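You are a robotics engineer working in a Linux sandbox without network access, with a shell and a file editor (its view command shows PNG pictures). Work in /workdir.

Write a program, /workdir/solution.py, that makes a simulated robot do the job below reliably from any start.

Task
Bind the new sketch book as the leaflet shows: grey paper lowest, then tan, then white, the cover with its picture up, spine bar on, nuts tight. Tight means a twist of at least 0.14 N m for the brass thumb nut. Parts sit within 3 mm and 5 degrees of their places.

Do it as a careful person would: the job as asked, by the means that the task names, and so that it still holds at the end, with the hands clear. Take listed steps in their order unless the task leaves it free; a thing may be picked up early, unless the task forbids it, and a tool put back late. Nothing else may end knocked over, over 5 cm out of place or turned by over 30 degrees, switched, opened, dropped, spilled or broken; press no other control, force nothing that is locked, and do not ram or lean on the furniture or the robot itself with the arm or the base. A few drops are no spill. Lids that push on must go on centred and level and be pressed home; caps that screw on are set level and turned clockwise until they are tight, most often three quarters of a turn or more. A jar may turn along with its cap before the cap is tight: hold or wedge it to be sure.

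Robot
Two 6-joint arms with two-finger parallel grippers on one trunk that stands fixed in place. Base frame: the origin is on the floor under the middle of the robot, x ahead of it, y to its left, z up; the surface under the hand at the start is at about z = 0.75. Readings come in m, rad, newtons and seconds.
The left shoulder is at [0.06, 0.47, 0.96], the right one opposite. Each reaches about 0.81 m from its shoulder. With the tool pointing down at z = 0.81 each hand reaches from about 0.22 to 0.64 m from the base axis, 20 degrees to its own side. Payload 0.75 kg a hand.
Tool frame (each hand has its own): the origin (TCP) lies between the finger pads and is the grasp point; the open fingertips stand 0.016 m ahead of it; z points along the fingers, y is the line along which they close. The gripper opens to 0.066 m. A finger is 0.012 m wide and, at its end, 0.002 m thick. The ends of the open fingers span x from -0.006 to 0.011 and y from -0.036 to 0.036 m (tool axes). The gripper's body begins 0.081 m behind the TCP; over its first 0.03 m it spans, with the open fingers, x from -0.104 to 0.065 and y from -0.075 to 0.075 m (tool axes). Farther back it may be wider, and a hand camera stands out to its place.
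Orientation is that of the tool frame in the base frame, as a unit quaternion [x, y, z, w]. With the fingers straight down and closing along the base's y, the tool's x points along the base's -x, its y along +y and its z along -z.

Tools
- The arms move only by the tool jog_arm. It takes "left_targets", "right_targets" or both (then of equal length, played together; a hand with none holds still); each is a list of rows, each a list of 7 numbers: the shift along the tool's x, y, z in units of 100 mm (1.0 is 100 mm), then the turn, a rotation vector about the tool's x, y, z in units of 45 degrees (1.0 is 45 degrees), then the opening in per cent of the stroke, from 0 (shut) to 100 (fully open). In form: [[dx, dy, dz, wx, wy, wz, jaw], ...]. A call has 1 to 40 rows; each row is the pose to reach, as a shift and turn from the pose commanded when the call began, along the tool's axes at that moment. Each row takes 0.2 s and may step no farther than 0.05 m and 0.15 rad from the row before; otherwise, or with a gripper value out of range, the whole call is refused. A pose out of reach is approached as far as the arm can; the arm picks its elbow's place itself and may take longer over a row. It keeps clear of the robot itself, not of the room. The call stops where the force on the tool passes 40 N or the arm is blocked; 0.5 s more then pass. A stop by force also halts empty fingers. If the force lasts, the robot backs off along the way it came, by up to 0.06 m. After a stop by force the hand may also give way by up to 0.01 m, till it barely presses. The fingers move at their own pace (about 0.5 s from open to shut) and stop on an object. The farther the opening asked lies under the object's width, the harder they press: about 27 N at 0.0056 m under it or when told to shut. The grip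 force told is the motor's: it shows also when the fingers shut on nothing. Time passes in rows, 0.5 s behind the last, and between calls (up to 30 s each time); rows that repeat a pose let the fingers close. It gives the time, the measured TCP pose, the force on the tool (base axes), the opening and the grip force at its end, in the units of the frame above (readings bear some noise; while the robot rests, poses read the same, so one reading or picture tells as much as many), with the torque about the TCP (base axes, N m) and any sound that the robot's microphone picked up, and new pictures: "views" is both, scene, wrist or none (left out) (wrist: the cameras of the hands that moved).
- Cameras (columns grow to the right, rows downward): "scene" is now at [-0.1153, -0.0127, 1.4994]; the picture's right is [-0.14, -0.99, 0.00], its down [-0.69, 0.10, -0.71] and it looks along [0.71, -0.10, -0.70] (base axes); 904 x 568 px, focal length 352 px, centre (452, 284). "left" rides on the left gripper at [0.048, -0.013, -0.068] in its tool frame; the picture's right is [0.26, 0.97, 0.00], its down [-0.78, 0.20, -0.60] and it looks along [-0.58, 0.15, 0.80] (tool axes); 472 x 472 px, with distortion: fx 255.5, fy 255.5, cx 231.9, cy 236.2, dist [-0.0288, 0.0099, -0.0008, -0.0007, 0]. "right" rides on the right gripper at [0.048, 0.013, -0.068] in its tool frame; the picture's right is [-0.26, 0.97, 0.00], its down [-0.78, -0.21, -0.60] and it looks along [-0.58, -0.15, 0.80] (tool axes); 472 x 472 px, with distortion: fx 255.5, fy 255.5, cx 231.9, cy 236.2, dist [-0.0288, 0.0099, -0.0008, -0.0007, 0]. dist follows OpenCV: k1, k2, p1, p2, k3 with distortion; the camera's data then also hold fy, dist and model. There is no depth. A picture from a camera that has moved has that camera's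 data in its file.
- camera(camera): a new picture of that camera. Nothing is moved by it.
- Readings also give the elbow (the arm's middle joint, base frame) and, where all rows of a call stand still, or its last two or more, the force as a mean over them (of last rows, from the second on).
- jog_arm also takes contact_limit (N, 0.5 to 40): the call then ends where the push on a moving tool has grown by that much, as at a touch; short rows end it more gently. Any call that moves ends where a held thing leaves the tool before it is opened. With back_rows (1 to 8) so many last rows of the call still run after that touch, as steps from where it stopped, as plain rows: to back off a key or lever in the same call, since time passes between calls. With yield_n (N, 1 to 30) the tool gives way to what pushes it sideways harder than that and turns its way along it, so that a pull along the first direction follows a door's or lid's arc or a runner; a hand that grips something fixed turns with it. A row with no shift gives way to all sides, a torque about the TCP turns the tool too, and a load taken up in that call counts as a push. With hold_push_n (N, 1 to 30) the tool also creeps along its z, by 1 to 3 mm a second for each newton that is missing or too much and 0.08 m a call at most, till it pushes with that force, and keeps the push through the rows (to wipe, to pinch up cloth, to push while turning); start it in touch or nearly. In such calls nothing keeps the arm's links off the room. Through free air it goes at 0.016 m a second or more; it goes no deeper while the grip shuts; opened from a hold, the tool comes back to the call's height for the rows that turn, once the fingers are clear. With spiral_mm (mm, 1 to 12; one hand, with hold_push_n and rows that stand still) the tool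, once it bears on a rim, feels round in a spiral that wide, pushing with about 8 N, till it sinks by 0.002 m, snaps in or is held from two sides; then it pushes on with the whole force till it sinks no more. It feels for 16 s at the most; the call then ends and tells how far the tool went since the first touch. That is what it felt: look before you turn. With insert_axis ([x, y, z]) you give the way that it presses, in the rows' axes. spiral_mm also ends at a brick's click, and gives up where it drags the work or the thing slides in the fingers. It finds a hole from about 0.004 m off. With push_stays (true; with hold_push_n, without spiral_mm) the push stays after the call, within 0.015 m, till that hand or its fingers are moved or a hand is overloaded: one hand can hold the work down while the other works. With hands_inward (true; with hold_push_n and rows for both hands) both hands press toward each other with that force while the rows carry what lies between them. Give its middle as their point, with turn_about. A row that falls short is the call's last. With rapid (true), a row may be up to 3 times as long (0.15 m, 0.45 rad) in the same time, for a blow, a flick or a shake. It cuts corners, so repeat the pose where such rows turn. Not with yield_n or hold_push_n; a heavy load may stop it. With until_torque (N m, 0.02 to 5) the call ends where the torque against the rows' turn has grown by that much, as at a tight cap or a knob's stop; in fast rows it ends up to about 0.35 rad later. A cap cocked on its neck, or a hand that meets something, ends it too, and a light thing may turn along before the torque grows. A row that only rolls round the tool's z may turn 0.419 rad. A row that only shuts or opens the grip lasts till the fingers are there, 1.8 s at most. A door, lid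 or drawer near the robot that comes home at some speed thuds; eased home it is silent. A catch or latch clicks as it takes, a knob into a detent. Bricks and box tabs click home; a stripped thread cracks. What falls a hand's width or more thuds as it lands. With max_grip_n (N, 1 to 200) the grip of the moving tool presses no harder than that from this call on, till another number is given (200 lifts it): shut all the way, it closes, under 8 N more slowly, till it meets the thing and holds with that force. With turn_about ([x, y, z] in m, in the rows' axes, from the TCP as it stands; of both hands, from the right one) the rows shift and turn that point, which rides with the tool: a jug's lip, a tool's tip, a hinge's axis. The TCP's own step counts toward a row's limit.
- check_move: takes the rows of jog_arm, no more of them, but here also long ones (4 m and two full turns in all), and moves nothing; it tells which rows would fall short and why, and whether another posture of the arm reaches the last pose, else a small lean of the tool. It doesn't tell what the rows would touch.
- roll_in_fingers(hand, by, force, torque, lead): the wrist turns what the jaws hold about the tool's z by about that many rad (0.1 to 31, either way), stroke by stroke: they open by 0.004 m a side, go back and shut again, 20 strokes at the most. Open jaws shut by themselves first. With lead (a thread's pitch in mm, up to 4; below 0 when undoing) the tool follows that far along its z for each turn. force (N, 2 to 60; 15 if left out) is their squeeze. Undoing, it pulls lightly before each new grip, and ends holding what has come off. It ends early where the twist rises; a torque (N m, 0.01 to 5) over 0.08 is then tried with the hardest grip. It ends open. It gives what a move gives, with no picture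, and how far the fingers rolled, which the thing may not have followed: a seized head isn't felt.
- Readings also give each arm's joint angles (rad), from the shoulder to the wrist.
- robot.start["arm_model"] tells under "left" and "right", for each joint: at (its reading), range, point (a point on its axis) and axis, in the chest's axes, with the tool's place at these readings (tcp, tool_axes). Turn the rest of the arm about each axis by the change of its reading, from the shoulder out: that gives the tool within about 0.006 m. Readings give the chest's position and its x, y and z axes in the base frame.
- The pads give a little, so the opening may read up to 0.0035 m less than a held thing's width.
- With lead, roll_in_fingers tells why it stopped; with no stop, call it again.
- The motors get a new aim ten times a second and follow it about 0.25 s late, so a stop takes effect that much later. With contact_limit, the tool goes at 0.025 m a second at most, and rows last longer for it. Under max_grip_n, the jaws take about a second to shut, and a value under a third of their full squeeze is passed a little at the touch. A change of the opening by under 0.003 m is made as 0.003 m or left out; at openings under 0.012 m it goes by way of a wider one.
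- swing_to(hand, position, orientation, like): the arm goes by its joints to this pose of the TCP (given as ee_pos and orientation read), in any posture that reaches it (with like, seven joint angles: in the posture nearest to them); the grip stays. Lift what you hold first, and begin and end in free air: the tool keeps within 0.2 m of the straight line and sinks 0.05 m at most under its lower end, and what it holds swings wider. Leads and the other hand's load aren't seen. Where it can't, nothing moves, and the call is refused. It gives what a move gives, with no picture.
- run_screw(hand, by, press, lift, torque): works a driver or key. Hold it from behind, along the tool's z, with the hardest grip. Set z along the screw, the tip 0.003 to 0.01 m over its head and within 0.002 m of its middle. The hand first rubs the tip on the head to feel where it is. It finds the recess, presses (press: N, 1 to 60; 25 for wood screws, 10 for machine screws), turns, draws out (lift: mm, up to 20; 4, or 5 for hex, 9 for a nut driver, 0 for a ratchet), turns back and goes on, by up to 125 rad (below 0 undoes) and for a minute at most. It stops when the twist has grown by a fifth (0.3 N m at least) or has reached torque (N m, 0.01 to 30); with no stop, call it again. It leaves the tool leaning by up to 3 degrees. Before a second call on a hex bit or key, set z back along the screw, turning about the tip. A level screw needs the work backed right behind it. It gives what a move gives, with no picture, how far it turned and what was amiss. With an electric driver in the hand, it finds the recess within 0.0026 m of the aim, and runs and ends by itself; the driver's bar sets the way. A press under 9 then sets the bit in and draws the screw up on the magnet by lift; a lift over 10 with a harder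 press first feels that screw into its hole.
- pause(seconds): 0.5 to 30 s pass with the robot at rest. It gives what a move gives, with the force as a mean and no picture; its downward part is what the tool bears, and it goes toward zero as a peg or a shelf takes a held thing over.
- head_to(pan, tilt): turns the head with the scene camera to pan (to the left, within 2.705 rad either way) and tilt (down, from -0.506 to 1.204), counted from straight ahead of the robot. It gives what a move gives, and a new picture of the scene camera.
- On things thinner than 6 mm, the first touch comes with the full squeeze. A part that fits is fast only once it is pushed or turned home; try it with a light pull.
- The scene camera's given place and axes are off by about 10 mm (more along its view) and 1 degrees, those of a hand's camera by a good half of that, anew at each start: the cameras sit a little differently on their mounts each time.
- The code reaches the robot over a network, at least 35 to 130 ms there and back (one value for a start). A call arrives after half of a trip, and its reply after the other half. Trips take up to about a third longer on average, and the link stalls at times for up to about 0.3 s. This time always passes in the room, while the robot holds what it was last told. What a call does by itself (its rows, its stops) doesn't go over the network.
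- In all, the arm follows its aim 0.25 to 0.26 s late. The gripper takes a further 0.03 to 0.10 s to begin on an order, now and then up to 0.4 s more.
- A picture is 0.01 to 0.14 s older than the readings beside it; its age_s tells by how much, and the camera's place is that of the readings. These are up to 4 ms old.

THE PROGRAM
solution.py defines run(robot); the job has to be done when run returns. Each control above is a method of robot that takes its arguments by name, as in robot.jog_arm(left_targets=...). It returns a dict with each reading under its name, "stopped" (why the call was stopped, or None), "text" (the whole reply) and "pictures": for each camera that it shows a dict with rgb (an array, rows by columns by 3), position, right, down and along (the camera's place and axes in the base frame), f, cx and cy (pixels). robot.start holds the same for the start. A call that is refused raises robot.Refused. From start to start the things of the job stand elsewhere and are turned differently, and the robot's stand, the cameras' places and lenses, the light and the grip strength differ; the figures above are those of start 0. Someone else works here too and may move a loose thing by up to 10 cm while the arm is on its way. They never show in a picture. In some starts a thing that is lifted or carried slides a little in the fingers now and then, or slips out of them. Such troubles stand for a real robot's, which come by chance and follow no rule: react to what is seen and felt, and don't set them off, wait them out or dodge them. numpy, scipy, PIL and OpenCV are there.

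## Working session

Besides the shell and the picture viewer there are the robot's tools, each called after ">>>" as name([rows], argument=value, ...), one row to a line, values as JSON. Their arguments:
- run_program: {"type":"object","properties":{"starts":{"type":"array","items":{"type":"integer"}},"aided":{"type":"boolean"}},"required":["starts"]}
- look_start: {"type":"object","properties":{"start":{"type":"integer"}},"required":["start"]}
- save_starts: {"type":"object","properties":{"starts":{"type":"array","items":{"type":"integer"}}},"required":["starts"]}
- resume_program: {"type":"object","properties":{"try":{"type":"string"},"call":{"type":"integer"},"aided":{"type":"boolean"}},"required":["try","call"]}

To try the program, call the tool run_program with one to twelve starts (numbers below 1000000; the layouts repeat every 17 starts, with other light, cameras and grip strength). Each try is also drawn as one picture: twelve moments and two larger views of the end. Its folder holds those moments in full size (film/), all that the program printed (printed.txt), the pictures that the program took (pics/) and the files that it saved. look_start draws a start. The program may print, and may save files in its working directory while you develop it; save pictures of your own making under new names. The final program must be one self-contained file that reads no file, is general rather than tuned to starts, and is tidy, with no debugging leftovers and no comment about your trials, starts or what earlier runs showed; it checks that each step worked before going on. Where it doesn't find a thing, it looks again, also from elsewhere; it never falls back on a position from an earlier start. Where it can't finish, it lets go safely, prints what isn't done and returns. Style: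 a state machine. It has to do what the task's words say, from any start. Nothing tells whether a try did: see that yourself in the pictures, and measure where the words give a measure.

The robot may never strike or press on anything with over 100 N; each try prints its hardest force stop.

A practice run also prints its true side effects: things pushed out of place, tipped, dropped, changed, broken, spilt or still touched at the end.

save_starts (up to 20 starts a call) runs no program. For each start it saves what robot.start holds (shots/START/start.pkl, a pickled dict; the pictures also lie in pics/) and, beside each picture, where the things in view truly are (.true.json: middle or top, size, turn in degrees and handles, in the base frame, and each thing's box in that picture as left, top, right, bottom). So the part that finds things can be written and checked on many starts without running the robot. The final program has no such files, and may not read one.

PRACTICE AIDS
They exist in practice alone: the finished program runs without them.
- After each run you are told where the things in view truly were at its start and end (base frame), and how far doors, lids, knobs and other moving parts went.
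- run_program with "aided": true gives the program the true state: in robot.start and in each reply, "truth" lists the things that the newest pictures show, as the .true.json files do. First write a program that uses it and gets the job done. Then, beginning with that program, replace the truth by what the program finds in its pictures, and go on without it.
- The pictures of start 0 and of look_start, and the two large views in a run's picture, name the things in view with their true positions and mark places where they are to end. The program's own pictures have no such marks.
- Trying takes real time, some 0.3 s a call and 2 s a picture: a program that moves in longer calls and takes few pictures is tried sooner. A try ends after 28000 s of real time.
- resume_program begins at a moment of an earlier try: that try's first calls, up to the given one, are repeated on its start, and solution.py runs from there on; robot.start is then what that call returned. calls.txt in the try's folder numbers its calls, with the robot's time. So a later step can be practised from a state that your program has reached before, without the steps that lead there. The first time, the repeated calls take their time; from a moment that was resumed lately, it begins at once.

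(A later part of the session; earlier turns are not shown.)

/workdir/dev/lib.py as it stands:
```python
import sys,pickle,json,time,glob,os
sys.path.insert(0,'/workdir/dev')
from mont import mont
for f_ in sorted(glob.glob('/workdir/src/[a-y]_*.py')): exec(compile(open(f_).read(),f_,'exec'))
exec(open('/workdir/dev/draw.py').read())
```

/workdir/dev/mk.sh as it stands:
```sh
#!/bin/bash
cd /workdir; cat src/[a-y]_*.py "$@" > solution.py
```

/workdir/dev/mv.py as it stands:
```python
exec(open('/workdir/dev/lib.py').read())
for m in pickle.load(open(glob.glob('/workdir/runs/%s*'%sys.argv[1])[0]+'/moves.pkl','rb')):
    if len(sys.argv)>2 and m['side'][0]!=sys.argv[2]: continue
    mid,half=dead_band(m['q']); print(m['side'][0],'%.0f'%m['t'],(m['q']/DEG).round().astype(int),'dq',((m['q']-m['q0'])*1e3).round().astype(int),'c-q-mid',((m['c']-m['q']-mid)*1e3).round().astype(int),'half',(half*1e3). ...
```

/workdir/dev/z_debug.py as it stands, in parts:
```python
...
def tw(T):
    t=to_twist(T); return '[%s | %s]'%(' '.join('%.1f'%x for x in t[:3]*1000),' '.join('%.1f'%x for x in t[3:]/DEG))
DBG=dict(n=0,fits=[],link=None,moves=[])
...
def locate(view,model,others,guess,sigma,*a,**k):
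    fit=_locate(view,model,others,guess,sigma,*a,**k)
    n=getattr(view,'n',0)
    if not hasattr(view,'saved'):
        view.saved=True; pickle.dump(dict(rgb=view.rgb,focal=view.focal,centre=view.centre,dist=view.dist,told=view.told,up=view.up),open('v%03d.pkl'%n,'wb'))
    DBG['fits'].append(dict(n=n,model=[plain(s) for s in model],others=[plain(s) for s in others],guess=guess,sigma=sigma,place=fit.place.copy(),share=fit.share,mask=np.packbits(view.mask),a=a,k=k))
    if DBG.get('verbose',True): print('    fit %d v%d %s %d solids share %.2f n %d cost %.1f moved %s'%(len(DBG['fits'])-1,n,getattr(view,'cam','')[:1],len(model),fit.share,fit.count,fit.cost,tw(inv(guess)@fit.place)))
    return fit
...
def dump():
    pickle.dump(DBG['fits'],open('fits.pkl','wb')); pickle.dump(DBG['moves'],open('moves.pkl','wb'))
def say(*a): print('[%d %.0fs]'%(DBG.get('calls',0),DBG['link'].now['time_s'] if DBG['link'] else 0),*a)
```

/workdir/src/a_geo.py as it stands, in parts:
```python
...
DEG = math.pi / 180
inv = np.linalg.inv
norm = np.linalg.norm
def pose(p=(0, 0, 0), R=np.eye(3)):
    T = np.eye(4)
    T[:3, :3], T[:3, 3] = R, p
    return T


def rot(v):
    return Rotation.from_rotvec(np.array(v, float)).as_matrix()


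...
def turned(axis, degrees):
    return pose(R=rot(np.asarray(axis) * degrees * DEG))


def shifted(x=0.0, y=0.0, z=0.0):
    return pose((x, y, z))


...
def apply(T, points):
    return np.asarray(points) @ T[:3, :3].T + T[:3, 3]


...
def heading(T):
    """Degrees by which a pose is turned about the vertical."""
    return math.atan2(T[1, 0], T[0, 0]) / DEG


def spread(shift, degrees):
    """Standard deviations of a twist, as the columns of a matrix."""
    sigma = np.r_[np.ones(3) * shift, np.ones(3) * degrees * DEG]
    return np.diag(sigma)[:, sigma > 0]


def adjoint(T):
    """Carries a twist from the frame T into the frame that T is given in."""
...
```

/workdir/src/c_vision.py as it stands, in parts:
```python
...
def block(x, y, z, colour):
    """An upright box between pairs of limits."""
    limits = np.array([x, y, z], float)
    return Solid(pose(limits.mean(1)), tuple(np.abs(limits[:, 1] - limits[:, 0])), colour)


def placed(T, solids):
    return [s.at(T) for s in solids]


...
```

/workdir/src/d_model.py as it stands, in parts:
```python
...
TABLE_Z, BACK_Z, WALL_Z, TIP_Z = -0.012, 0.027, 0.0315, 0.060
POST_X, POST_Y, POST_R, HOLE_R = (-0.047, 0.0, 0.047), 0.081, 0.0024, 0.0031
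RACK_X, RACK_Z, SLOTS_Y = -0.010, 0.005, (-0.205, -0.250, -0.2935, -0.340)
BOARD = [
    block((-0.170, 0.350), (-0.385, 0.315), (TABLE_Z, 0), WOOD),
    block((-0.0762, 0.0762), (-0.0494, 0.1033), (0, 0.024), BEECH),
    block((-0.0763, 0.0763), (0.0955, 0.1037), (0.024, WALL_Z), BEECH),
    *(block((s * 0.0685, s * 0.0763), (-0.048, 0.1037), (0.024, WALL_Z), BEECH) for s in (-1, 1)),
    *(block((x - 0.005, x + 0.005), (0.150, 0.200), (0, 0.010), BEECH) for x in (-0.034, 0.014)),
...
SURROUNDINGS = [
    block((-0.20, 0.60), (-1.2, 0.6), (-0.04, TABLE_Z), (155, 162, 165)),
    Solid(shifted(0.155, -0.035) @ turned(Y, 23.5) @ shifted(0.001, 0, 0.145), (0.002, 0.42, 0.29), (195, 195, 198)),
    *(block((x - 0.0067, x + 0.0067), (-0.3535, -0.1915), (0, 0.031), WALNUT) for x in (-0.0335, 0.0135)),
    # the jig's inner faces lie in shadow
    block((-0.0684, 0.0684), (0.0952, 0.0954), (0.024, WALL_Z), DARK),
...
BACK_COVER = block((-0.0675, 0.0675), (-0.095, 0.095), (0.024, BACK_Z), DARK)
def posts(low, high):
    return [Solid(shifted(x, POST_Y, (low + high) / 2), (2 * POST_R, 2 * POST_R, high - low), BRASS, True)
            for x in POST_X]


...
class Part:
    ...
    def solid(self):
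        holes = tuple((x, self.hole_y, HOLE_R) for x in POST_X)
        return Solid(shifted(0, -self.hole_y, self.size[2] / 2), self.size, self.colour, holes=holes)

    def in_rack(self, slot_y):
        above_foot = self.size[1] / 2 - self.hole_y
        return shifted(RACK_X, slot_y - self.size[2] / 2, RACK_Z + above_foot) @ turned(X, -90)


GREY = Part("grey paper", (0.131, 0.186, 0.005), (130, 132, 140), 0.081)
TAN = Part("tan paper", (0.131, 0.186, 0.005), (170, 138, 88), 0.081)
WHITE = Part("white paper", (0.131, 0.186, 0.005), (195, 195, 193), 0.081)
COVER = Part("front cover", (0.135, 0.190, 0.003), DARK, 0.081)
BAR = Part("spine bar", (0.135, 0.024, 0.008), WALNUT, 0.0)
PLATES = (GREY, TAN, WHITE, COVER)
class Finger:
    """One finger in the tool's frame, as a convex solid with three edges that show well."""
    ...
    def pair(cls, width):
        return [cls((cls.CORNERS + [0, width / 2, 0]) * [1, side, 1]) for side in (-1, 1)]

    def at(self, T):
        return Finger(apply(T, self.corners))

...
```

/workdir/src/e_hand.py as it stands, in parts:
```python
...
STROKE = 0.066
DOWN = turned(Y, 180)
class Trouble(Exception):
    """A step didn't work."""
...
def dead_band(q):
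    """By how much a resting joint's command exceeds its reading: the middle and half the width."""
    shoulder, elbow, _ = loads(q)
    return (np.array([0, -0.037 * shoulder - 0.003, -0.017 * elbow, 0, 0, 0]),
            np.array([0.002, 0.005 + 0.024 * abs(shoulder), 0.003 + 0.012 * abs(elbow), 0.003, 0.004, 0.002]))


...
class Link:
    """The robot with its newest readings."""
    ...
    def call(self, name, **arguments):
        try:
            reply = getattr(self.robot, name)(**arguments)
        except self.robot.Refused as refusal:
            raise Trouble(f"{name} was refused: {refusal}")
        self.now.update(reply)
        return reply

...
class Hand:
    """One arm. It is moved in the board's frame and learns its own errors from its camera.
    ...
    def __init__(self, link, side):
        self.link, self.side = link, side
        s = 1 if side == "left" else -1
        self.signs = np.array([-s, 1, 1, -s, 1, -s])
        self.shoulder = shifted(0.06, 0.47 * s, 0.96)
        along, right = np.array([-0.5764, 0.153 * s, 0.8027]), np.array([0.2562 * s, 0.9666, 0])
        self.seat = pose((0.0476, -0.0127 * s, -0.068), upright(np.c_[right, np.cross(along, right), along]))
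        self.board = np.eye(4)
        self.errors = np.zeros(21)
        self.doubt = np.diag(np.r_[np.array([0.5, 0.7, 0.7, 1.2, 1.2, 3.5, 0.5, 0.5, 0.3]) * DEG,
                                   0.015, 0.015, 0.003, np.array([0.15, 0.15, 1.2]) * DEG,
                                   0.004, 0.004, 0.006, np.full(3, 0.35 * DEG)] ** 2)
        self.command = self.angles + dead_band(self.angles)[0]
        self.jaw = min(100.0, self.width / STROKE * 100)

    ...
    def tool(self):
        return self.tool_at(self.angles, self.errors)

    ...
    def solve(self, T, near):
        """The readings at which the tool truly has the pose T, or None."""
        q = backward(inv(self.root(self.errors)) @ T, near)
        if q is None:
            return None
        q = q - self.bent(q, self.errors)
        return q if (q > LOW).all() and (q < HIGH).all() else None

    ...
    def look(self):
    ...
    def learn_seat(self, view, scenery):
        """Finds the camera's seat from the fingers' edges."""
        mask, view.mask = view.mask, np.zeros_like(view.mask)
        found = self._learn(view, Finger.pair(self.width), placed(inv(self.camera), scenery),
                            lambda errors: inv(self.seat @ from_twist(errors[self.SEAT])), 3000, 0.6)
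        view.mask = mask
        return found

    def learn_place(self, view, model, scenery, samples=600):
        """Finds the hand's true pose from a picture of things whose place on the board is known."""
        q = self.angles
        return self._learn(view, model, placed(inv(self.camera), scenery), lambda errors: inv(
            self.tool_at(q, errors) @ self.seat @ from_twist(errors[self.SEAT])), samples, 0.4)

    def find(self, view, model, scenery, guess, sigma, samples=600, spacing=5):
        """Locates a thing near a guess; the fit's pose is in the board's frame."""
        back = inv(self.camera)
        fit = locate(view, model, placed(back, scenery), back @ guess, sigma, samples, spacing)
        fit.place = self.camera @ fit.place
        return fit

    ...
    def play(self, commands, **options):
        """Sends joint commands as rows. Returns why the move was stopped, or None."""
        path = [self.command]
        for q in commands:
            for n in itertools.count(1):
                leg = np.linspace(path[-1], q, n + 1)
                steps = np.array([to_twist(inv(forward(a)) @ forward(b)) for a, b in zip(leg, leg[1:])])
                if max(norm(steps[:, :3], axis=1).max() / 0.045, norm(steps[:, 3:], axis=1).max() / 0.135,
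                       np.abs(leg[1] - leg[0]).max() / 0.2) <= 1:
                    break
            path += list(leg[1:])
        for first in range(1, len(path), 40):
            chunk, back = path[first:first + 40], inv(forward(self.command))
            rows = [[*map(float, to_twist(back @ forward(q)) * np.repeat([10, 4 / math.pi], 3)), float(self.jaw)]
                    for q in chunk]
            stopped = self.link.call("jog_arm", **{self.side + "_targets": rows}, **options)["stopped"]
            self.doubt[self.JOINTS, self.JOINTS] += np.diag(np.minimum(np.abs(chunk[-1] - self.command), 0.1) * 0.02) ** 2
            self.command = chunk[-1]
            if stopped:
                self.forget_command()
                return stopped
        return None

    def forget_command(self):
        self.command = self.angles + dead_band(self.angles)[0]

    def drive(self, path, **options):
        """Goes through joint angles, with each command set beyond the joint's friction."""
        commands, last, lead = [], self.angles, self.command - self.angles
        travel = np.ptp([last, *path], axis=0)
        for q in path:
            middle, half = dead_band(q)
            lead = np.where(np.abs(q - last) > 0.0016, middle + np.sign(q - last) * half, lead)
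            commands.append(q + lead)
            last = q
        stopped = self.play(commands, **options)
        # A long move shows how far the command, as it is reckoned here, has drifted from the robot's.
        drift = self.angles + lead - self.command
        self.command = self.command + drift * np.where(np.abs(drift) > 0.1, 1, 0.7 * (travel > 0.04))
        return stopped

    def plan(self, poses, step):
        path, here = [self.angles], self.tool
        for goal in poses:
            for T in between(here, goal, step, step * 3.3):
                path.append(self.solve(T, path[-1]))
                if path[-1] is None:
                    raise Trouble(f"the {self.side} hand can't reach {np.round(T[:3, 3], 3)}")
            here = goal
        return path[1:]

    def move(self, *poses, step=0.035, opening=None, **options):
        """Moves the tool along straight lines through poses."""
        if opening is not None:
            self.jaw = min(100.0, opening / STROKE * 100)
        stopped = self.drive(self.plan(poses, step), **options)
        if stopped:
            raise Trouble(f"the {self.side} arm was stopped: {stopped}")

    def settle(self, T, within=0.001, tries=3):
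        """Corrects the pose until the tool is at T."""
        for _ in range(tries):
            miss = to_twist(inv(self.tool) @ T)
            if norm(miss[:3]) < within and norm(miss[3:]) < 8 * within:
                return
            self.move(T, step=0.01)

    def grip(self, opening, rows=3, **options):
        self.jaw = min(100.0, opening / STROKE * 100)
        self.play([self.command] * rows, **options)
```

View /workdir/v/a.png

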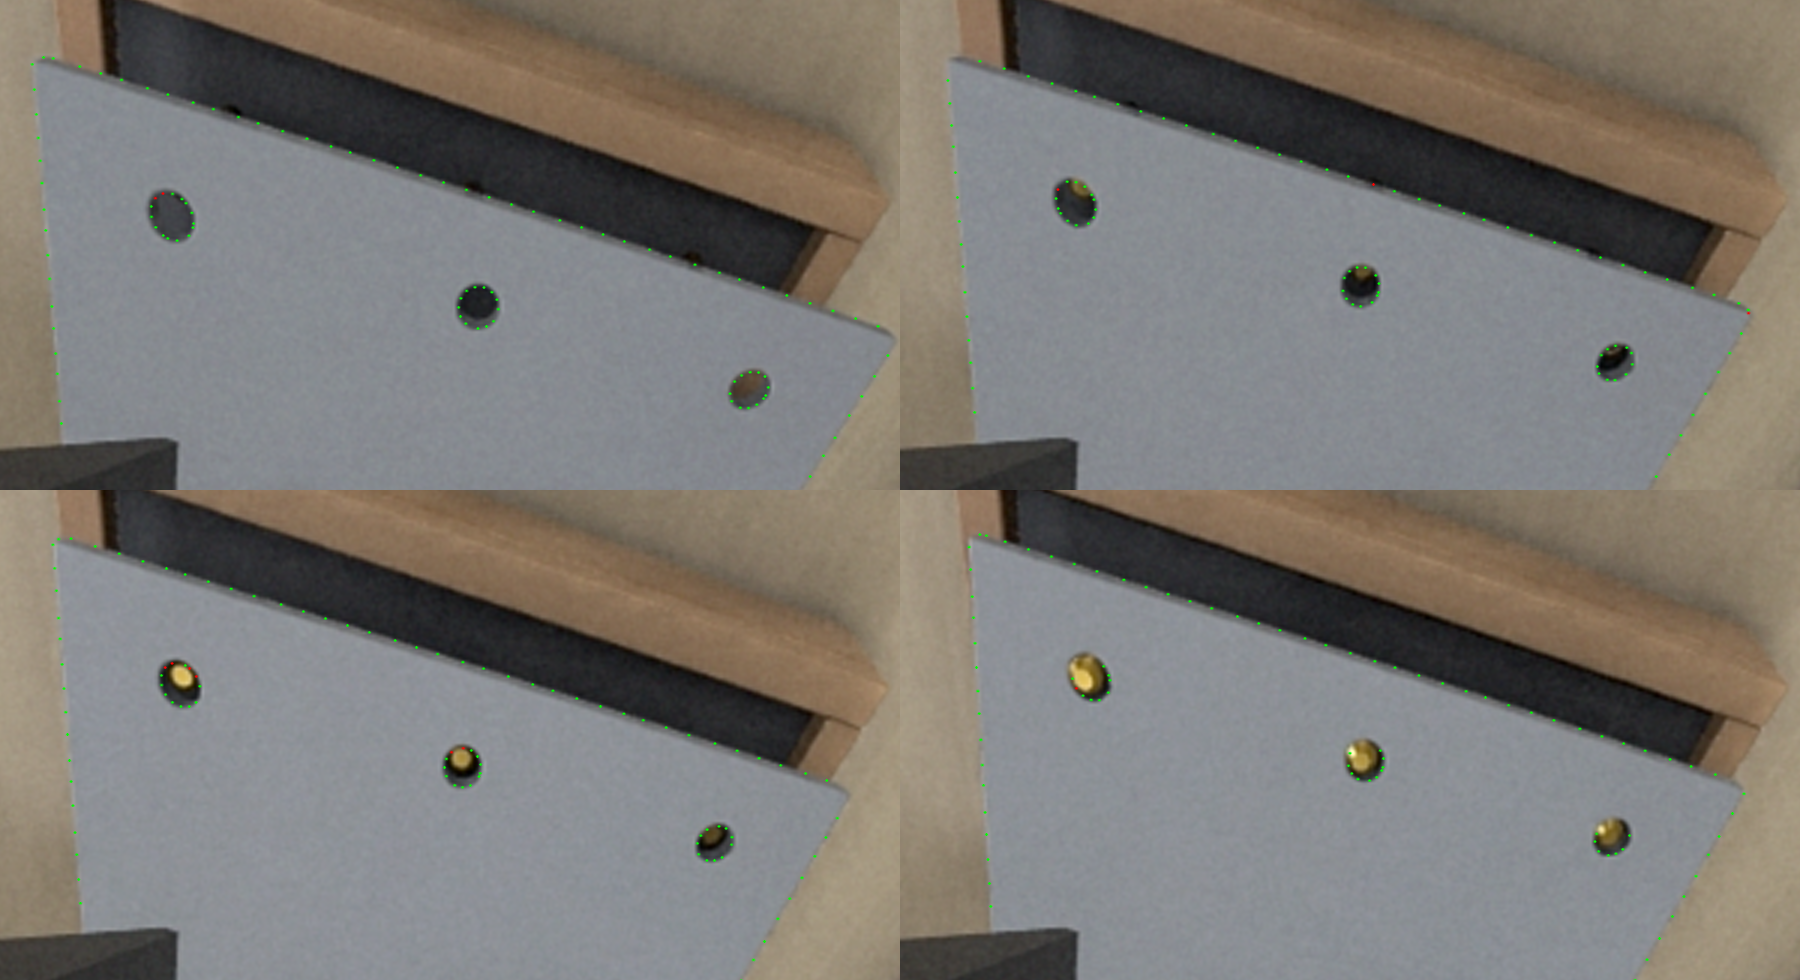

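```bash
cd /workdir; sed -i 's/0.081, 0.0024, 0.0031/0.081, 0.0024, 0.0033/; s/\(paper", (0.131, 0.186, 0.005), ([0-9, ]*)\), 0.081)/\1, 0.079)/' src/d_model.py; grep -n 'Part(' src/d_model.py
cat > src/g_job.py <<'E'
# ------------------------------------------------------------------ the job

TABLE_HEIGHT = 0.75
WATCH = shifted(0.005, 0.085, 0.14) @ turned(Z, -90) @ turned(Y, -15) @ DOWN
WRIST_UP = np.array([0.8, 0, 2.5, 1.0, -0.6, -0.6])     # the right arm's posture with a plate
WRIST_DOWN = np.array([0, 0, 1.5, 0, 1.5, 0])
THREAD_TILT = 9


def level(T, z=None):
    """A pose without its lean."""
    return shifted(T[0, 3], T[1, 3], T[2, 3] if z is None else z) @ turned(Z, heading(T))


def lean(T):
    return math.acos(np.clip(T[2, 2], -1, 1)) / DEG


class Job:
    """The state machine. Each state is a method that returns the next one."""

    def __init__(self, robot):
        self.link = Link(robot)
        self.left, self.right = Hand(self.link, "left"), Hand(self.link, "right")
        self.book = np.eye(4)      # the back cover's pose
        self.rack = {}             # plates that stand in the rack: name -> pose
        self.stack = []            # parts on the posts, lowest first
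        self.held = None           # the tool's pose in the frame of what it holds

    # ---- what is where

    @property
    def part(self):
        return (*PLATES, BAR)[len(self.stack)]

    @property
    def stack_z(self):
        return BACK_Z + sum(part.size[2] for part in self.stack)

    def book_solids(self):
        solids, z = [BACK_COVER], BACK_Z
        for part in self.stack:
            solids.append(part.solid.at(shifted(0, POST_Y, z)))
            z += part.size[2]
        return solids

    def tips(self):
        return posts(max(self.stack_z, TIP_Z - 0.012), TIP_Z - 0.0005)

    def rack_solids(self, but=None):
        return [part.solid.at(self.rack[part.name]) for part in PLATES if part.name in self.rack and part is not but]

    def loose(self, but=None):
        return placed(self.book, self.book_solids() + posts(BACK_Z, TIP_Z - 0.001)) + self.rack_solids(but)

    def scenery(self, but=None):
        return BOARD + SURROUNDINGS + self.loose(but)

    def bearings(self, hand, samples=600, extra=()):
        """A picture from the hand, which also corrects the hand's idea of where it is."""
        view = hand.look()
        view.placed = hand.learn_place(view, BOARD + placed(self.book, self.book_solids()[-2:] + self.tips()),
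                                       SURROUNDINGS + self.loose() + list(extra), samples)
        return view

    def find_book(self, hand, view, extra=()):
        """Measures the book's pose by its top, then the posts' by themselves."""
        others = BOARD + SURROUNDINGS + self.rack_solids() + list(extra)
        fit = hand.find(view, self.book_solids() + self.tips(), others, self.book,
                        spread([0.001, 0.003, 0.0005], [0.2, 0.2, 0.5]))
        if fit.share < 0.4:
            raise Trouble("the book isn't seen on the jig")
        tips = hand.find(view, self.tips(), others + placed(fit.place, self.book_solids()), fit.place,
                         adjoint(shifted(0, POST_Y)) @ spread([0.0004, 0.0004, 0], [0, 0, 0.3]), 0, 3)
        self.book = tips.place if tips.share > 0.4 else fit.place

    # ---- states

    def survey(self):
        for hand, side in ((self.left, 1), (self.right, -1)):
            up = hand.tool
            up[2, 3] = max(up[2, 3], 1.06)
            hand.move(up, shifted(0.32, 0.58 * side, 1.06) @ DOWN, opening=STROKE)
        self.link.call("head_to", pan=0.0, tilt=0.9)
        view = self.link.view("scene")
        guess = inv(view.told) @ shifted(0.475, 0, TABLE_HEIGHT - TABLE_Z)
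        fit = locate(view, BOARD + [BACK_COVER], placed(guess, SURROUNDINGS), guess,
                     spread([0.05, 0.07, 0.01], [1, 1, 4]), 8000, 3)
        seen = view.told @ fit.place
        p = view.told[:3, 3] + rot(np.cross(seen[:3, 2], Z)) @ (seen[:3, 3] - view.told[:3, 3])
        board = level(pose(p, seen[:3, :3]), TABLE_HEIGHT - TABLE_Z)
        self.rack = {part.name: part.in_rack(y) for part, y in zip((WHITE, GREY, COVER, TAN), SLOTS_Y)}
        for hand in (self.left, self.right):
            hand.board = board
            hand.learn_seat(hand.look(), [block((-2, 2), (-2, 2), (-0.1, TABLE_Z), (150, 150, 150))])
        for hand, T in ((self.right, shifted(-0.14, -0.14, 0.28) @ turned(Y, -15)),
                        (self.right, shifted(-0.12, -0.12, 0.28) @ turned(Z, 50) @ turned(Y, -10)),
                        (self.right, shifted(-0.14, -0.27, 0.28)),
                        (self.left, shifted(-0.06, 0.12, 0.24)),
                        (self.left, shifted(-0.02, 0.11, 0.17) @ turned(Z, -40))):
            hand.move(T @ DOWN)
            self.bearings(hand, 4000)
        self.left.move(WATCH)
        self.left.settle(WATCH, 0.003)
        self.bearings(self.left)
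        return self.take_plate

    def take_plate(self):
        hand, part = self.right, self.part
        width, length, thickness = part.size
        way = rot(Z * -65 * DEG) @ Y
        hold = pose((0.010 - width / 2, 0.017 - part.hole_y - length / 2, thickness / 2), np.c_[np.cross(Z, way), Z, way])
        before = self.rack[part.name] @ hold @ shifted(z=-0.05)
        hand.jaw = 45
        hand.drive([hand.solve(shifted(z=0.09) @ before, WRIST_UP)])
        hand.move(before)
        hand.settle(before, 0.003)
        fit = hand.find(hand.look(), [part.solid], self.scenery(but=part), self.rack[part.name],
                        spread([0.002, 0.002, 0.002], [1, 0.7, 0.7]))
        if fit.share < 0.4:
            raise Trouble(f"the {part.name} isn't seen in the rack")
        grasp = fit.place @ hold
        hand.move(grasp, step=0.015)
        hand.settle(grasp, 0.002)
        hand.grip(0)
        if not thickness - 0.003 < hand.width < thickness + 0.002:
            raise Trouble(f"the {part.name} isn't between the fingers")
        self.held = inv(fit.place) @ hand.tool
        del self.rack[part.name]
        hand.move(shifted(z=0.04) @ grasp, step=0.01)
        hand.move(shifted(z=0.215) @ grasp, step=0.025)
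        return self.carry_plate

    def watch_plate(self, sigma, samples=600):
        """The held plate's pose as the left hand's camera sees it."""
        hand = self.right
        fingers = placed(hand.tool, Finger.pair(hand.width))
        fit = self.left.find(self.left.look(), [self.part.solid], self.scenery() + fingers,
                             hand.tool @ inv(self.held), sigma, samples)
        if fit.share < 0.45:
            raise Trouble(f"the {self.part.name} isn't seen in the hand")
        self.held = inv(fit.place) @ hand.tool
        return fit.place

    def carry_plate(self):
        self.find_book(self.left, self.bearings(self.left))
        self.right.move(shifted(-0.01, -0.12, 0.23) @ turned(X, -70) @ self.held,
                        shifted(0, 0, 0.11) @ turned(X, -40) @ self.held, step=0.025)
        about_fingers = adjoint(pose(self.held[:3, 3]))
        self.watch_plate(about_fingers @ spread(0.003, [2.5, 2.5, 8]), 4000)
        self.right.move(shifted(0, 0.05, 0.085) @ turned(X, -15) @ self.held, step=0.015)
        return self.thread_plate

    def thread_plate(self):
        hand = self.right

        def over_posts(z):
            return self.book @ shifted(0, POST_Y, TIP_Z + z) @ turned(X, -THREAD_TILT)

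        aim = 0.007
        for _ in range(14):
            T = self.watch_plate(spread(0.002, 1))
            holes = apply(inv(self.book) @ T, [[x, 0, 0] for x in POST_X]) - [[x, POST_Y, TIP_Z] for x in POST_X]
            miss, high = norm(holes[:, :2], axis=1).max(), holes[:, 2].max()
            say('holes', (holes * 1000).round(1).tolist(), 'tilt', round(lean(T), 1))
            if high < -0.005:
                return self.release_plate
            if miss < 0.0012 or (miss < 0.002 and high > 0.004):
                aim = max(min(aim, high) - 0.004, -0.009)
            hand.move(over_posts(aim) @ self.held, step=0.01)
        raise Trouble(f"the {self.part.name} doesn't go onto the posts")

    def release_plate(self):
        hand, part = self.right, self.part
        hand.grip(np.clip(2 * (hand.tool[2, 3] - self.stack_z - 0.016), 0.02, STROKE), rows=4)
        self.left.look().rgb
        out = shifted(x=-0.04, z=0.003) @ hand.tool
        hand.move(out, step=0.008)
        hand.move(shifted(-0.01, 0, 0.05) @ out, shifted(-0.01, 0, 0.22) @ out @ turned(Z, -45))
        seat = self.book @ shifted(0, POST_Y, self.stack_z)
        fit = self.left.find(self.left.look(), [part.solid], self.scenery(), seat, spread([0.001, 0.002, 0.004], [2, 2, 1]))
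        say('seated', tw(inv(seat) @ fit.place))
        self.stack.append(part)
        self.held = None
        return self.take_plate if self.part is not BAR else None


E
cat > dev/x2.py <<'E'

def state_of(job):
    return dict(book=job.book,rack=job.rack,stack=[p.name for p in job.stack],held=job.held,hands={h.side:dict(board=h.board,errors=h.errors,doubt=h.doubt,command=h.command,jaw=h.jaw) for h in(job.left,job.right)},extra={k:v for k,v in job.__dict__.items() if k not in('link','left','right','book','rack','stack','held')})
def restore(job,s):
    job.book,job.rack,job.held=s['book'],s['rack'],s['held']; job.stack=[p for p in(*PLATES,BAR) if p.name in s['stack']]
    job.__dict__.update(s['extra'])
    for h in(job.left,job.right): h.__dict__.update(s['hands'][h.side])
def save_state(job,name):
    pickle.dump((state_of(job),name),open('state%03d.pkl'%DBG.get('calls',0),'wb'))
def run(robot):
    job=Job(robot); DBG['link']=job.link; state=job.survey
    try:
        while state:
            say('==',state.__name__); save_state(job,state.__name__); state=state()
        save_state(job,'end')
    finally: dump()
E
dev/mk.sh dev/z_debug.py dev/x2.py
```

```text
54:GREY = Part("grey paper", (0.131, 0.186, 0.005), (130, 132, 140), 0.079)
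55:TAN = Part("tan paper", (0.131, 0.186, 0.005), (170, 138, 88), 0.079)
56:WHITE = Part("white paper", (0.131, 0.186, 0.005), (195, 195, 193), 0.079)
57:COVER = Part("front cover", (0.135, 0.190, 0.003), DARK, 0.081)
58:BAR = Part("spine bar", (0.135, 0.024, 0.008), WALNUT, 0.0)
```

>>> run_program(starts=[3])

```text
start 3: the program crashed; ended at 68 s after 58 calls; force stops 0; side effects: sb grey is still touched; picture: runs/008_start3/film.png
truly, at the start (base frame, m): back cover with posts middle [0.475, 0.055, 0.804], turned -90.0 degrees; grey paper block middle [0.465, -0.195, 0.86], turned 164.0 degrees; tan paper block middle [0.465, -0.285, 0.86], turned 144.0 degrees; white paper block middle [0.465, -0.15, 0.86], turned 151.0 degrees; front cover with daisies middle [0.465, -0.238, 0.863], turned 90.0 degrees; spine bar middle [0.465, 0.23, 0.776], turned -90.0 degrees; brass thumb nut middle [0.35, 0.334, 0.769], turned -21.0 degrees; brass thumb nut middle [0.342, 0.218, 0.769], turned -161.0 degrees; brass thumb nut middle [0.311, 0.311, 0.769], turned -99.0 degrees; binding drawing board middle [0.565, 0.02, 0.773], turned -90.0 degrees; leaflet middle [0.722, 0.02, 0.895], turned -90.0 degrees
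truly, at the end (base frame, m): back cover with posts middle [0.475, 0.055, 0.804], turned -90.0 degrees; grey paper block middle [0.477, 0.057, 0.842], turned -90.0 degrees; tan paper block middle [0.465, -0.285, 0.86], turned -171.0 degrees; white paper block middle [0.465, -0.15, 0.86], turned -171.0 degrees; front cover with daisies middle [0.465, -0.238, 0.863], turned 90.0 degrees; spine bar middle [0.465, 0.23, 0.776], turned -90.0 degrees; brass thumb nut middle [0.35, 0.334, 0.769], turned -21.0 degrees; brass thumb nut middle [0.342, 0.218, 0.769], turned -161.0 degrees; brass thumb nut middle [0.311, 0.311, 0.769], turned -99.0 degrees; binding drawing board middle [0.565, 0.02, 0.773], turned -90.0 degrees; leaflet middle [0.722, 0.02, 0.895], turned -90.0 degrees
 [3.3, -3.2, 2.0]] tilt 9.5
    fit 17 v16 l 1 solids share 0.97 n 211 cost 0.8 moved [0.4 -0.8 -1.5 | -0.0 0.1 -0.1]
[37 56s] holes [[2.8, -2.5, 5.0], [2.8, -2.7, 5.2], [2.8, -2.9, 5.4]] tilt 9.3
    fit 18 v17 l 1 solids share 0.96 n 208 cost 0.1 moved [-0.3 0.2 0.6 | -0.0 -0.1 0.1]
[39 57s] holes [[3.3, -3.1, 4.3], [3.3, -3.4, 4.2], [3.3, -3.8, 4.1]] tilt 9.4
    fit 19 v18 l 1 solids share 0.97 n 212 cost 0.0 moved [-0.0 -0.0 0.3 | -0.0 0.0 -0.0]
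[41 58s] holes [[2.4, -2.3, 4.8], [2.4, -2.4, 4.8], [2.4, -2.6, 4.8]] tilt 9.4
    fit 20 v19 l 1 solids share 0.97 n 211 cost 0.0 moved [0.0 0.0 -0.2 | -0.0 -0.0 -0.0]
[43 59s] holes [[2.3, -2.1, 4.8], [2.3, -2.2, 4.8], [2.3, -2.3, 4.7]] tilt 9.4
    fit 21 v20 l 1 solids share 0.98 n 216 cost 0.1 moved [-0.5 0.2 -0.2 | -0.1 -0.0 0.1]
[45 60s] holes [[2.9, -1.9, 6.9], [2.9, -2.1, 6.9], [2.9, -2.3, 6.9]] tilt 9.2
    fit 22 v21 l 1 solids share 0.97 n 212 cost 0.3 moved [0.5 -0.2 0.8 | 0.1 0.0 -0.1]
[47 62s] holes [[3.1, -1.5, 7.9], [3.1, -1.7, 7.9], [3.1, -1.9, 7.9]] tilt 9.1
    fit 23 v22 l 1 solids share 0.98 n 212 cost 0.9 moved [-0.7 0.3 -1.7 | -0.1 0.1 0.1]
[49 63s] holes [[3.0, -1.0, 9.1], [3.0, -1.1, 9.2], [3.0, -1.3, 9.3]] tilt 8.9
    fit 24 v23 l 1 solids share 0.98 n 212 cost 0.1 moved [0.2 0.0 0.5 | -0.0 -0.0 -0.0]
[51 64s] holes [[3.2, -0.9, 9.3], [3.2, -1.1, 9.5], [3.2, -1.2, 9.7]] tilt 9.1
    fit 25 v24 l 1 solids share 0.96 n 212 cost 0.4 moved [-0.6 -0.8 -0.6 | -0.0 0.0 -0.1]
[53 65s] holes [[2.3, -2.6, 3.4], [2.3, -2.9, 3.5], [2.3, -3.1, 3.6]] tilt 9.6
    fit 26 v25 l 1 solids share 0.97 n 211 cost 0.2 moved [0.1 0.1 0.9 | 0.2 -0.0 0.0]
[55 66s] holes [[2.2, -2.4, 3.8], [2.2, -2.7, 3.6], [2.2, -2.9, 3.4]] tilt 9.3
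    fit 27 v26 l 1 solids share 0.97 n 214 cost 0.0 moved [-0.1 0.1 0.3 | -0.0 -0.1 0.0]
[57 67s] holes [[1.4, -1.7, 4.1], [1.4, -1.8, 4.1], [1.4, -1.8, 4.1]] tilt 9.4
Traceback (most recent call last):
  File "solution.py", line 940, in run
    say('==',state.__name__); save_state(job,state.__name__); state=state()
                                                                    ~~~~~^^
  File "solution.py", line 874, in thread_plate
    raise Trouble(f"the {self.part.name} doesn't go onto the posts")
<run_path>.Trouble: the grey paper doesn't go onto the posts
```

```bash
cd /workdir; grep -v '^    fit' runs/008_start3/printed.txt | head -12; python3 dev/mv.py 008 r | tail -17
```

```text
[0 0s] == survey
[18 29s] == take_plate
[26 45s] == carry_plate
[30 52s] == thread_plate
[31 52s] holes [[-1.6, -32.7, 26.2], [-1.6, -32.1, 26.0], [-1.6, -31.5, 25.9]] tilt 15.5
[33 54s] holes [[2.5, -4.6, 1.7], [2.5, -4.8, 1.8], [2.5, -5.1, 1.8]] tilt 9.5
[35 55s] holes [[3.3, -2.6, 2.4], [3.3, -2.9, 2.2], [3.3, -3.2, 2.0]] tilt 9.5
[37 56s] holes [[2.8, -2.5, 5.0], [2.8, -2.7, 5.2], [2.8, -2.9, 5.4]] tilt 9.3
[39 57s] holes [[3.3, -3.1, 4.3], [3.3, -3.4, 4.2], [3.3, -3.8, 4.1]] tilt 9.4
[41 58s] holes [[2.4, -2.3, 4.8], [2.4, -2.4, 4.8], [2.4, -2.6, 4.8]] tilt 9.4
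[43 59s] holes [[2.3, -2.1, 4.8], [2.3, -2.2, 4.8], [2.3, -2.3, 4.7]] tilt 9.4
[45 60s] holes [[2.9, -1.9, 6.9], [2.9, -2.1, 6.9], [2.9, -2.3, 6.9]] tilt 9.2
r 45 [  58   -6  102  115  -58 -103] dq [  -2 -233 -367  432 -154 -717] c-q-mid [ -2 -10 -14  -5   0   0] half [14  7]
r 49 [ 62  21 109  68 -42   0] dq [  68  474  117 -832  278 1801] c-q-mid [  2  10  24  -9 -10  16] half [18  6]
r 52 [ 62  36 111  43 -57  50] dq [  -1  274   32 -435 -258  872] c-q-mid [  3  26 -17  11  -8   3] half [18  6]
r 54 [ 64  46 103  43 -61  56] dq [  29  173 -136    7  -82  117] c-q-mid [ 10  17 -15   8  -1  -4] half [19  5]
r 55 [ 64  46 103  43 -61  56] dq [ 0  2 -9  7  7 -7] c-q-mid [  8 -28  -4   0   5   0] half [19  5]
r 56 [ 64  46 103  43 -61  56] dq [ 0 -4  2 -9 -6  2] c-q-mid [  7 -22   5   3  -1   2] half [19  5]
r 57 [ 64  46 103  43 -61  56] dq [0 0 0 7 4 0] c-q-mid [  8 -24   4   0   5   1] half [19  5]
r 58 [ 64  46 103  43 -61  56] dq [ 0  0  0 -5  0  0] c-q-mid [  7 -22   3   0   6   1] half [19  5]
r 59 [ 64  46 103  43 -61  56] dq [ 0 -1  0  0  2  0] c-q-mid [  7 -20  -7   5   4   2] half [19  5]
r 60 [ 64  46 103  43 -61  56] dq [ 0  0 -2  2 -4  4] c-q-mid [  7 -21  -7   3  -2  -1] half [19  5]
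r 62 [ 64  46 103  43 -61  56] dq [ 0  0  0 -2  0  0] c-q-mid [  7 -21  -7   7  -2  -1] half [19  5]
r 63 [ 64  46 102  43 -61  56] dq [ 0 -2 -2  0 -2  0] c-q-mid [  7 -19  -5   8   0  -2] half [19  5]
r 64 [ 64  46 102  43 -61  56] dq [ 0  0  0  0  0 -2] c-q-mid [  7 -18  -3   6   0  -3] half [19  5]
r 65 [ 64  46 102  43 -61  56] dq [ 0  7  0  0  0 -4] c-q-mid [ 7 15  7  5  0  3] half [19  5]
r 66 [ 64  46 102  43 -61  56] dq [0 0 0 2 4 4] c-q-mid [  5 -24   6   2   3   3] half [19  5]
r 67 [ 64  46 102  43 -61  56] dq [ 0  0  0 -4  0  0] c-q-mid [  6 -24   5  -1   3   2] half [19  5]
r 68 [ 64  46 102  43 -61  56] dq [ 0 -2  0 -1  2  0] c-q-mid [  6 -21   4   7   2   1] half [19  5]
```

```bash
cd /workdir; python3 - <<'E'
s=open('src/e_hand.py').read()
old=s[s.index("    def forget_command(self):"):s.index("    def plan(self")]
new='''    def forget_command(self):
        """Reckons the robot's command anew from the readings, after the robot has changed it by itself."""
        self.command = self.angles + dead_band(self.angles)[0]
        self.long_moves = 0
        self.slack = np.zeros((2, 6))      # what each joint needs beyond its dead band, going down and going up

    def drive(self, path, **options):
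        """Goes through joint angles, with each command set beyond the joint's friction."""
        travel = np.ptp([self.angles, *path], axis=0)
        self.slack *= np.exp(-travel / 0.3)
        commands, last, lead, way = [], self.angles, self.command - self.angles, np.zeros(6, int)
        for q in path:
            moves = np.abs(q - last) > 0.0014
            way = np.where(moves, np.sign(q - last), way).astype(int)
            middle, half = dead_band(q)
            lead = np.where(way == 0, lead, middle + way * half + np.where(way > 0, *self.slack[::-1]))
            last = np.where(moves, q, last)
            commands.append(last + lead)
        stopped = self.play(commands, **options)
        if stopped:
            return stopped
        short = (last - self.angles) * (way != 0)
        if np.abs(short).max() > 0.1:
            self.forget_command()
        elif travel.max() > 0.15:
            self.long_moves += 1
            drift = short * max(0.15, 1 / (self.long_moves + 0.3))
            self.command, short = self.command - drift, short - drift
        self.slack = np.clip(self.slack + short * np.where([way < 0, way > 0], 0.8, 0.3), -0.015, 0.015)
        return None

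'''
s=s.replace(old,new).replace("        self.command = self.angles + dead_band(self.angles)[0]\n        self.jaw","        self.forget_command()\n        self.jaw")
s=s.replace("np.array([0.002, 0.005 + 0.024 * abs(shoulder), 0.003 + 0.012 * abs(elbow), 0.003, 0.004, 0.002])","np.array([0.003, 0.005 + 0.024 * abs(shoulder), 0.004 + 0.012 * abs(elbow), 0.003, 0.004, 0.003])")
open('src/e_hand.py','w').write(s)
E
dev/mk.sh dev/z_debug.py dev/x2.py
```

```text
(no output)
```

>>> run_program(starts=[3])

```text
start 3: the program crashed; ended at 87 s after 68 calls; force stops 0; side effects: sb tan is still touched; sb tan does not stay where it was left; picture: runs/009_start3/film.png
truly, at the start (base frame, m): back cover with posts middle [0.475, 0.055, 0.804], turned -90.0 degrees; grey paper block middle [0.465, -0.195, 0.86], turned 164.0 degrees; tan paper block middle [0.465, -0.285, 0.86], turned 144.0 degrees; white paper block middle [0.465, -0.15, 0.86], turned 151.0 degrees; front cover with daisies middle [0.465, -0.238, 0.863], turned 90.0 degrees; spine bar middle [0.465, 0.23, 0.776], turned -90.0 degrees; brass thumb nut middle [0.35, 0.334, 0.769], turned -21.0 degrees; brass thumb nut middle [0.342, 0.218, 0.769], turned -161.0 degrees; brass thumb nut middle [0.311, 0.311, 0.769], turned -99.0 degrees; binding drawing board middle [0.565, 0.02, 0.773], turned -90.0 degrees; leaflet middle [0.722, 0.02, 0.895], turned -90.0 degrees
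truly, at the end (base frame, m): back cover with posts middle [0.475, 0.055, 0.804], turned -90.0 degrees; grey paper block middle [0.474, 0.056, 0.792], turned -90.0 degrees; tan paper block middle [0.465, 0.007, 0.913], turned -90.0 degrees; white paper block middle [0.465, -0.15, 0.86], turned 174.0 degrees; front cover with daisies middle [0.465, -0.238, 0.863], turned 90.0 degrees; spine bar middle [0.465, 0.23, 0.776], turned -90.0 degrees; brass thumb nut middle [0.35, 0.334, 0.769], turned -21.0 degrees; brass thumb nut middle [0.342, 0.218, 0.769], turned -161.0 degrees; brass thumb nut middle [0.311, 0.311, 0.769], turned -99.0 degrees; binding drawing board middle [0.565, 0.02, 0.773], turned -90.0 degrees; leaflet middle [0.722, 0.02, 0.895], turned -90.0 degrees
-2.9, 2.0]] tilt 9.2
    fit 19 v18 l 1 solids share 0.95 n 210 cost 0.6 moved [-0.9 1.3 -0.3 | 0.1 -0.0 0.1]
[42 58s] holes [[2.1, -1.2, 4.2], [2.1, -1.5, 4.4], [2.1, -1.8, 4.7]] tilt 9.0
    fit 20 v19 l 1 solids share 0.96 n 218 cost 0.2 moved [-0.6 0.3 -0.3 | -0.0 0.1 0.1]
[44 59s] holes [[-0.7, 1.2, 3.4], [-0.7, 1.5, 3.6], [-0.7, 1.8, 3.8]] tilt 9.1
    fit 21 v20 l 1 solids share 0.96 n 217 cost 0.6 moved [1.1 -0.9 -0.5 | -0.1 -0.0 -0.1]
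[46 60s] holes [[-0.4, 1.5, 3.4], [-0.4, 1.7, 3.5], [-0.4, 2.0, 3.7]] tilt 9.1
    fit 22 v21 l 1 solids share 0.95 n 211 cost 0.1 moved [-0.2 -0.1 0.5 | 0.0 0.0 -0.2]
[48 61s] holes [[0.5, -0.1, -0.3], [0.5, -0.4, -0.7], [0.5, -0.7, -1.1]] tilt 9.4
    fit 23 v22 l 1 solids share 0.90 n 197 cost 0.1 moved [0.3 0.3 0.5 | 0.0 -0.1 0.0]
[50 63s] holes [[1.5, 0.6, -5.0], [1.5, 0.4, -5.0], [1.5, 0.2, -4.9]] tilt 9.3
    fit 24 v23 l 1 solids share 0.90 n 196 cost 0.1 moved [-0.4 -0.2 0.4 | -0.1 0.1 0.0]
[52 64s] holes [[0.3, -0.2, -6.1], [0.3, -0.0, -6.2], [0.3, 0.1, -6.2]] tilt 9.4
[52 64s] == release_plate
    fit 25 v25 l 1 solids share 0.90 n 135 cost 1.4 moved [-1.0 -0.9 -0.2 | 0.1 -0.0 -0.5]
[57 70s] seated [-1.0 -0.9 -0.2 | 0.1 -0.0 -0.5]
[57 70s] == take_plate
    fit 26 v26 r 1 solids share 0.97 n 76 cost 0.2 moved [0.1 -0.1 0.6 | 0.0 0.1 0.1]
[65 81s] == carry_plate
    fit 27 v27 l 12 solids share 0.68 n 306 cost 2.6 moved [-0.6 0.1 0.2 | 0.0 -0.0 -0.2]
    fit 28 v27 l 5 solids share 0.79 n 215 cost 8.6 moved [-1.3 -0.3 0.4 | -0.0 0.5 -0.3]
    fit 29 v27 l 3 solids share 0.82 n 112 cost 0.7 moved [0.1 0.1 0.0 | -0.0 -0.0 -0.1]
    fit 30 v28 l 1 solids share 0.30 n 39 cost 21.8 moved [-11.6 15.0 -3.2 | -0.6 -0.6 2.4]
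Traceback (most recent call last):
  File "solution.py", line 953, in run
    say('==',state.__name__); save_state(job,state.__name__); state=state()
                                                                    ~~~~~^^
  File "solution.py", line 866, in carry_plate
    self.watch_plate(about_fingers @ spread(0.003, [2.5, 2.5, 8]), 4000)
    ~~~~~~~~~~~~~~~~^^^^^^^^^^^^^^^^^^^^^^^^^^^^^^^^^^^^^^^^^^^^^^^^^^^^
  File "solution.py", line 857, in watch_plate
    raise Trouble(f"the {self.part.name} isn't seen in the hand")
<run_path>.Trouble: the tan paper isn't seen in the hand
```

```bash
cd /workdir; grep -v '^    fit' runs/009_start3/printed.txt | head -70
```

```text
[0 0s] == survey
[18 28s] == take_plate
[27 44s] == carry_plate
[31 52s] == thread_plate
[32 52s] holes [[1.2, -30.2, 22.4], [1.2, -30.0, 22.3], [1.2, -29.8, 22.2]] tilt 15.3
[34 54s] holes [[-1.1, -1.4, 6.4], [-1.1, -1.4, 6.5], [-1.1, -1.4, 6.7]] tilt 9.1
[36 55s] holes [[1.7, -2.0, 3.1], [1.7, -2.1, 3.2], [1.7, -2.3, 3.2]] tilt 9.2
[38 56s] holes [[-0.8, 1.3, 0.8], [-0.8, 1.3, 0.5], [-0.8, 1.3, 0.3]] tilt 9.2
[40 57s] holes [[1.1, -2.4, 2.2], [1.1, -2.7, 2.1], [1.1, -2.9, 2.0]] tilt 9.2
[42 58s] holes [[2.1, -1.2, 4.2], [2.1, -1.5, 4.4], [2.1, -1.8, 4.7]] tilt 9.0
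[44 59s] holes [[-0.7, 1.2, 3.4], [-0.7, 1.5, 3.6], [-0.7, 1.8, 3.8]] tilt 9.1
[46 60s] holes [[-0.4, 1.5, 3.4], [-0.4, 1.7, 3.5], [-0.4, 2.0, 3.7]] tilt 9.1
[48 61s] holes [[0.5, -0.1, -0.3], [0.5, -0.4, -0.7], [0.5, -0.7, -1.1]] tilt 9.4
[50 63s] holes [[1.5, 0.6, -5.0], [1.5, 0.4, -5.0], [1.5, 0.2, -4.9]] tilt 9.3
[52 64s] holes [[0.3, -0.2, -6.1], [0.3, -0.0, -6.2], [0.3, 0.1, -6.2]] tilt 9.4
[52 64s] == release_plate
[57 70s] seated [-1.0 -0.9 -0.2 | 0.1 -0.0 -0.5]
[57 70s] == take_plate
[65 81s] == carry_plate
Traceback (most recent call last):
  File "solution.py", line 953, in run
    say('==',state.__name__); save_state(job,state.__name__); state=state()
                                                                    ~~~~~^^
  File "solution.py", line 866, in carry_plate
    self.watch_plate(about_fingers @ spread(0.003, [2.5, 2.5, 8]), 4000)
    ~~~~~~~~~~~~~~~~^^^^^^^^^^^^^^^^^^^^^^^^^^^^^^^^^^^^^^^^^^^^^^^^^^^^
  File "solution.py", line 857, in watch_plate
    raise Trouble(f"the {self.part.name} isn't seen in the hand")
<run_path>.Trouble: the tan paper isn't seen in the hand
```

```bash
cd /workdir; python3 dev/show.py 009 3 1.2 v24 25 28 29 30 16;  python3 dev/mv.py 009 r | sed -n 13,25p
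```

```text
r 49 [ 62  20 110  69 -42  -1] dq [  66  461  126 -814  271 1791] c-q-mid [  0  15  11 -15  -8  20] half [18  7]
r 52 [ 63  38 109  47 -59  47] dq [  21  312  -16 -377 -297  837] c-q-mid [ 6 12 -6  3 -5  5] half [19  7]
r 54 [ 65  47 102  47 -63  54] dq [  33  150 -124    0  -71  121] c-q-mid [  5  16 -11   6   1  -2] half [20  6]
r 55 [ 65  47 101  47 -63  54] dq [-3 11 -7 -1  1  0] c-q-mid [  1  17 -14   7   8   1] half [20  6]
r 56 [ 65  47 101  47 -63  54] dq [ 3  3 -8  5  4  0] c-q-mid [ 5 16 -9  2  6  1] half [20  6]
r 57 [ 65  47 101  47 -63  54] dq [-1 -3  8 -2 -2  1] c-q-mid [ -1 -21   3  -2  -4   2] half [20  6]
r 58 [ 65  47 101  47 -63  54] dq [-2  0 -3 -2 -5 -1] c-q-mid [  1  19 -14  -4   1   3] half [20  6]
r 59 [ 65  47 101  46 -63  54] dq [  0   1  -2 -10   5   1] c-q-mid [  6  18 -12   4   7   2] half [20  6]
r 60 [ 65  47 101  47 -63  54] dq [ 2  0 -2  2  2  0] c-q-mid [  6  18 -10  14   5  -5] half [20  6]
r 61 [ 65  47 101  47 -62  54] dq [ 1  2 -1 15  7 -7] c-q-mid [ 5 16  7  4 -2  2] half [20  6]
r 63 [ 65  49 100  47 -63  54] dq [ -1  19  -9  -8 -12   9] c-q-mid [-2 17 -6 -8 -6 12] half [20  6]
r 64 [ 65  49 100  46 -63  55] dq [ -4   2   5 -14   0  11] c-q-mid [  2 -25  11   0  -7   9] half [20  6]
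r 66 [ 65  49 101  46 -63  56] dq [ 0 -2  2 -2 -2  8] c-q-mid [  2 -23   9   2  -5   1] half [20  6]Traceback (most recent call last):
  File "/workdir/dev/show.py", line 16, in <module>
    if raw: im=drawv(getview(d,k),[],s); lab='v%d'%k
                     ~~~~~~~^^^^^
  File "/workdir/dev/show.py", line 5, in getview
    p=pickle.load(open('%s/v%03d.pkl'%(d,n),'rb')); v=View.__new__(View); v.__dict__.update(p); v._blurred={}; v.mask=np.zeros(v.rgb.shape[:2],np.uint8); return v
                  ~~~~^^^^^^^^^^^^^^^^^^^^^^^^^^^
FileNotFoundError: [Errno 2] No such file or directory: '/workdir/runs/009_start3/v024.pkl'
```

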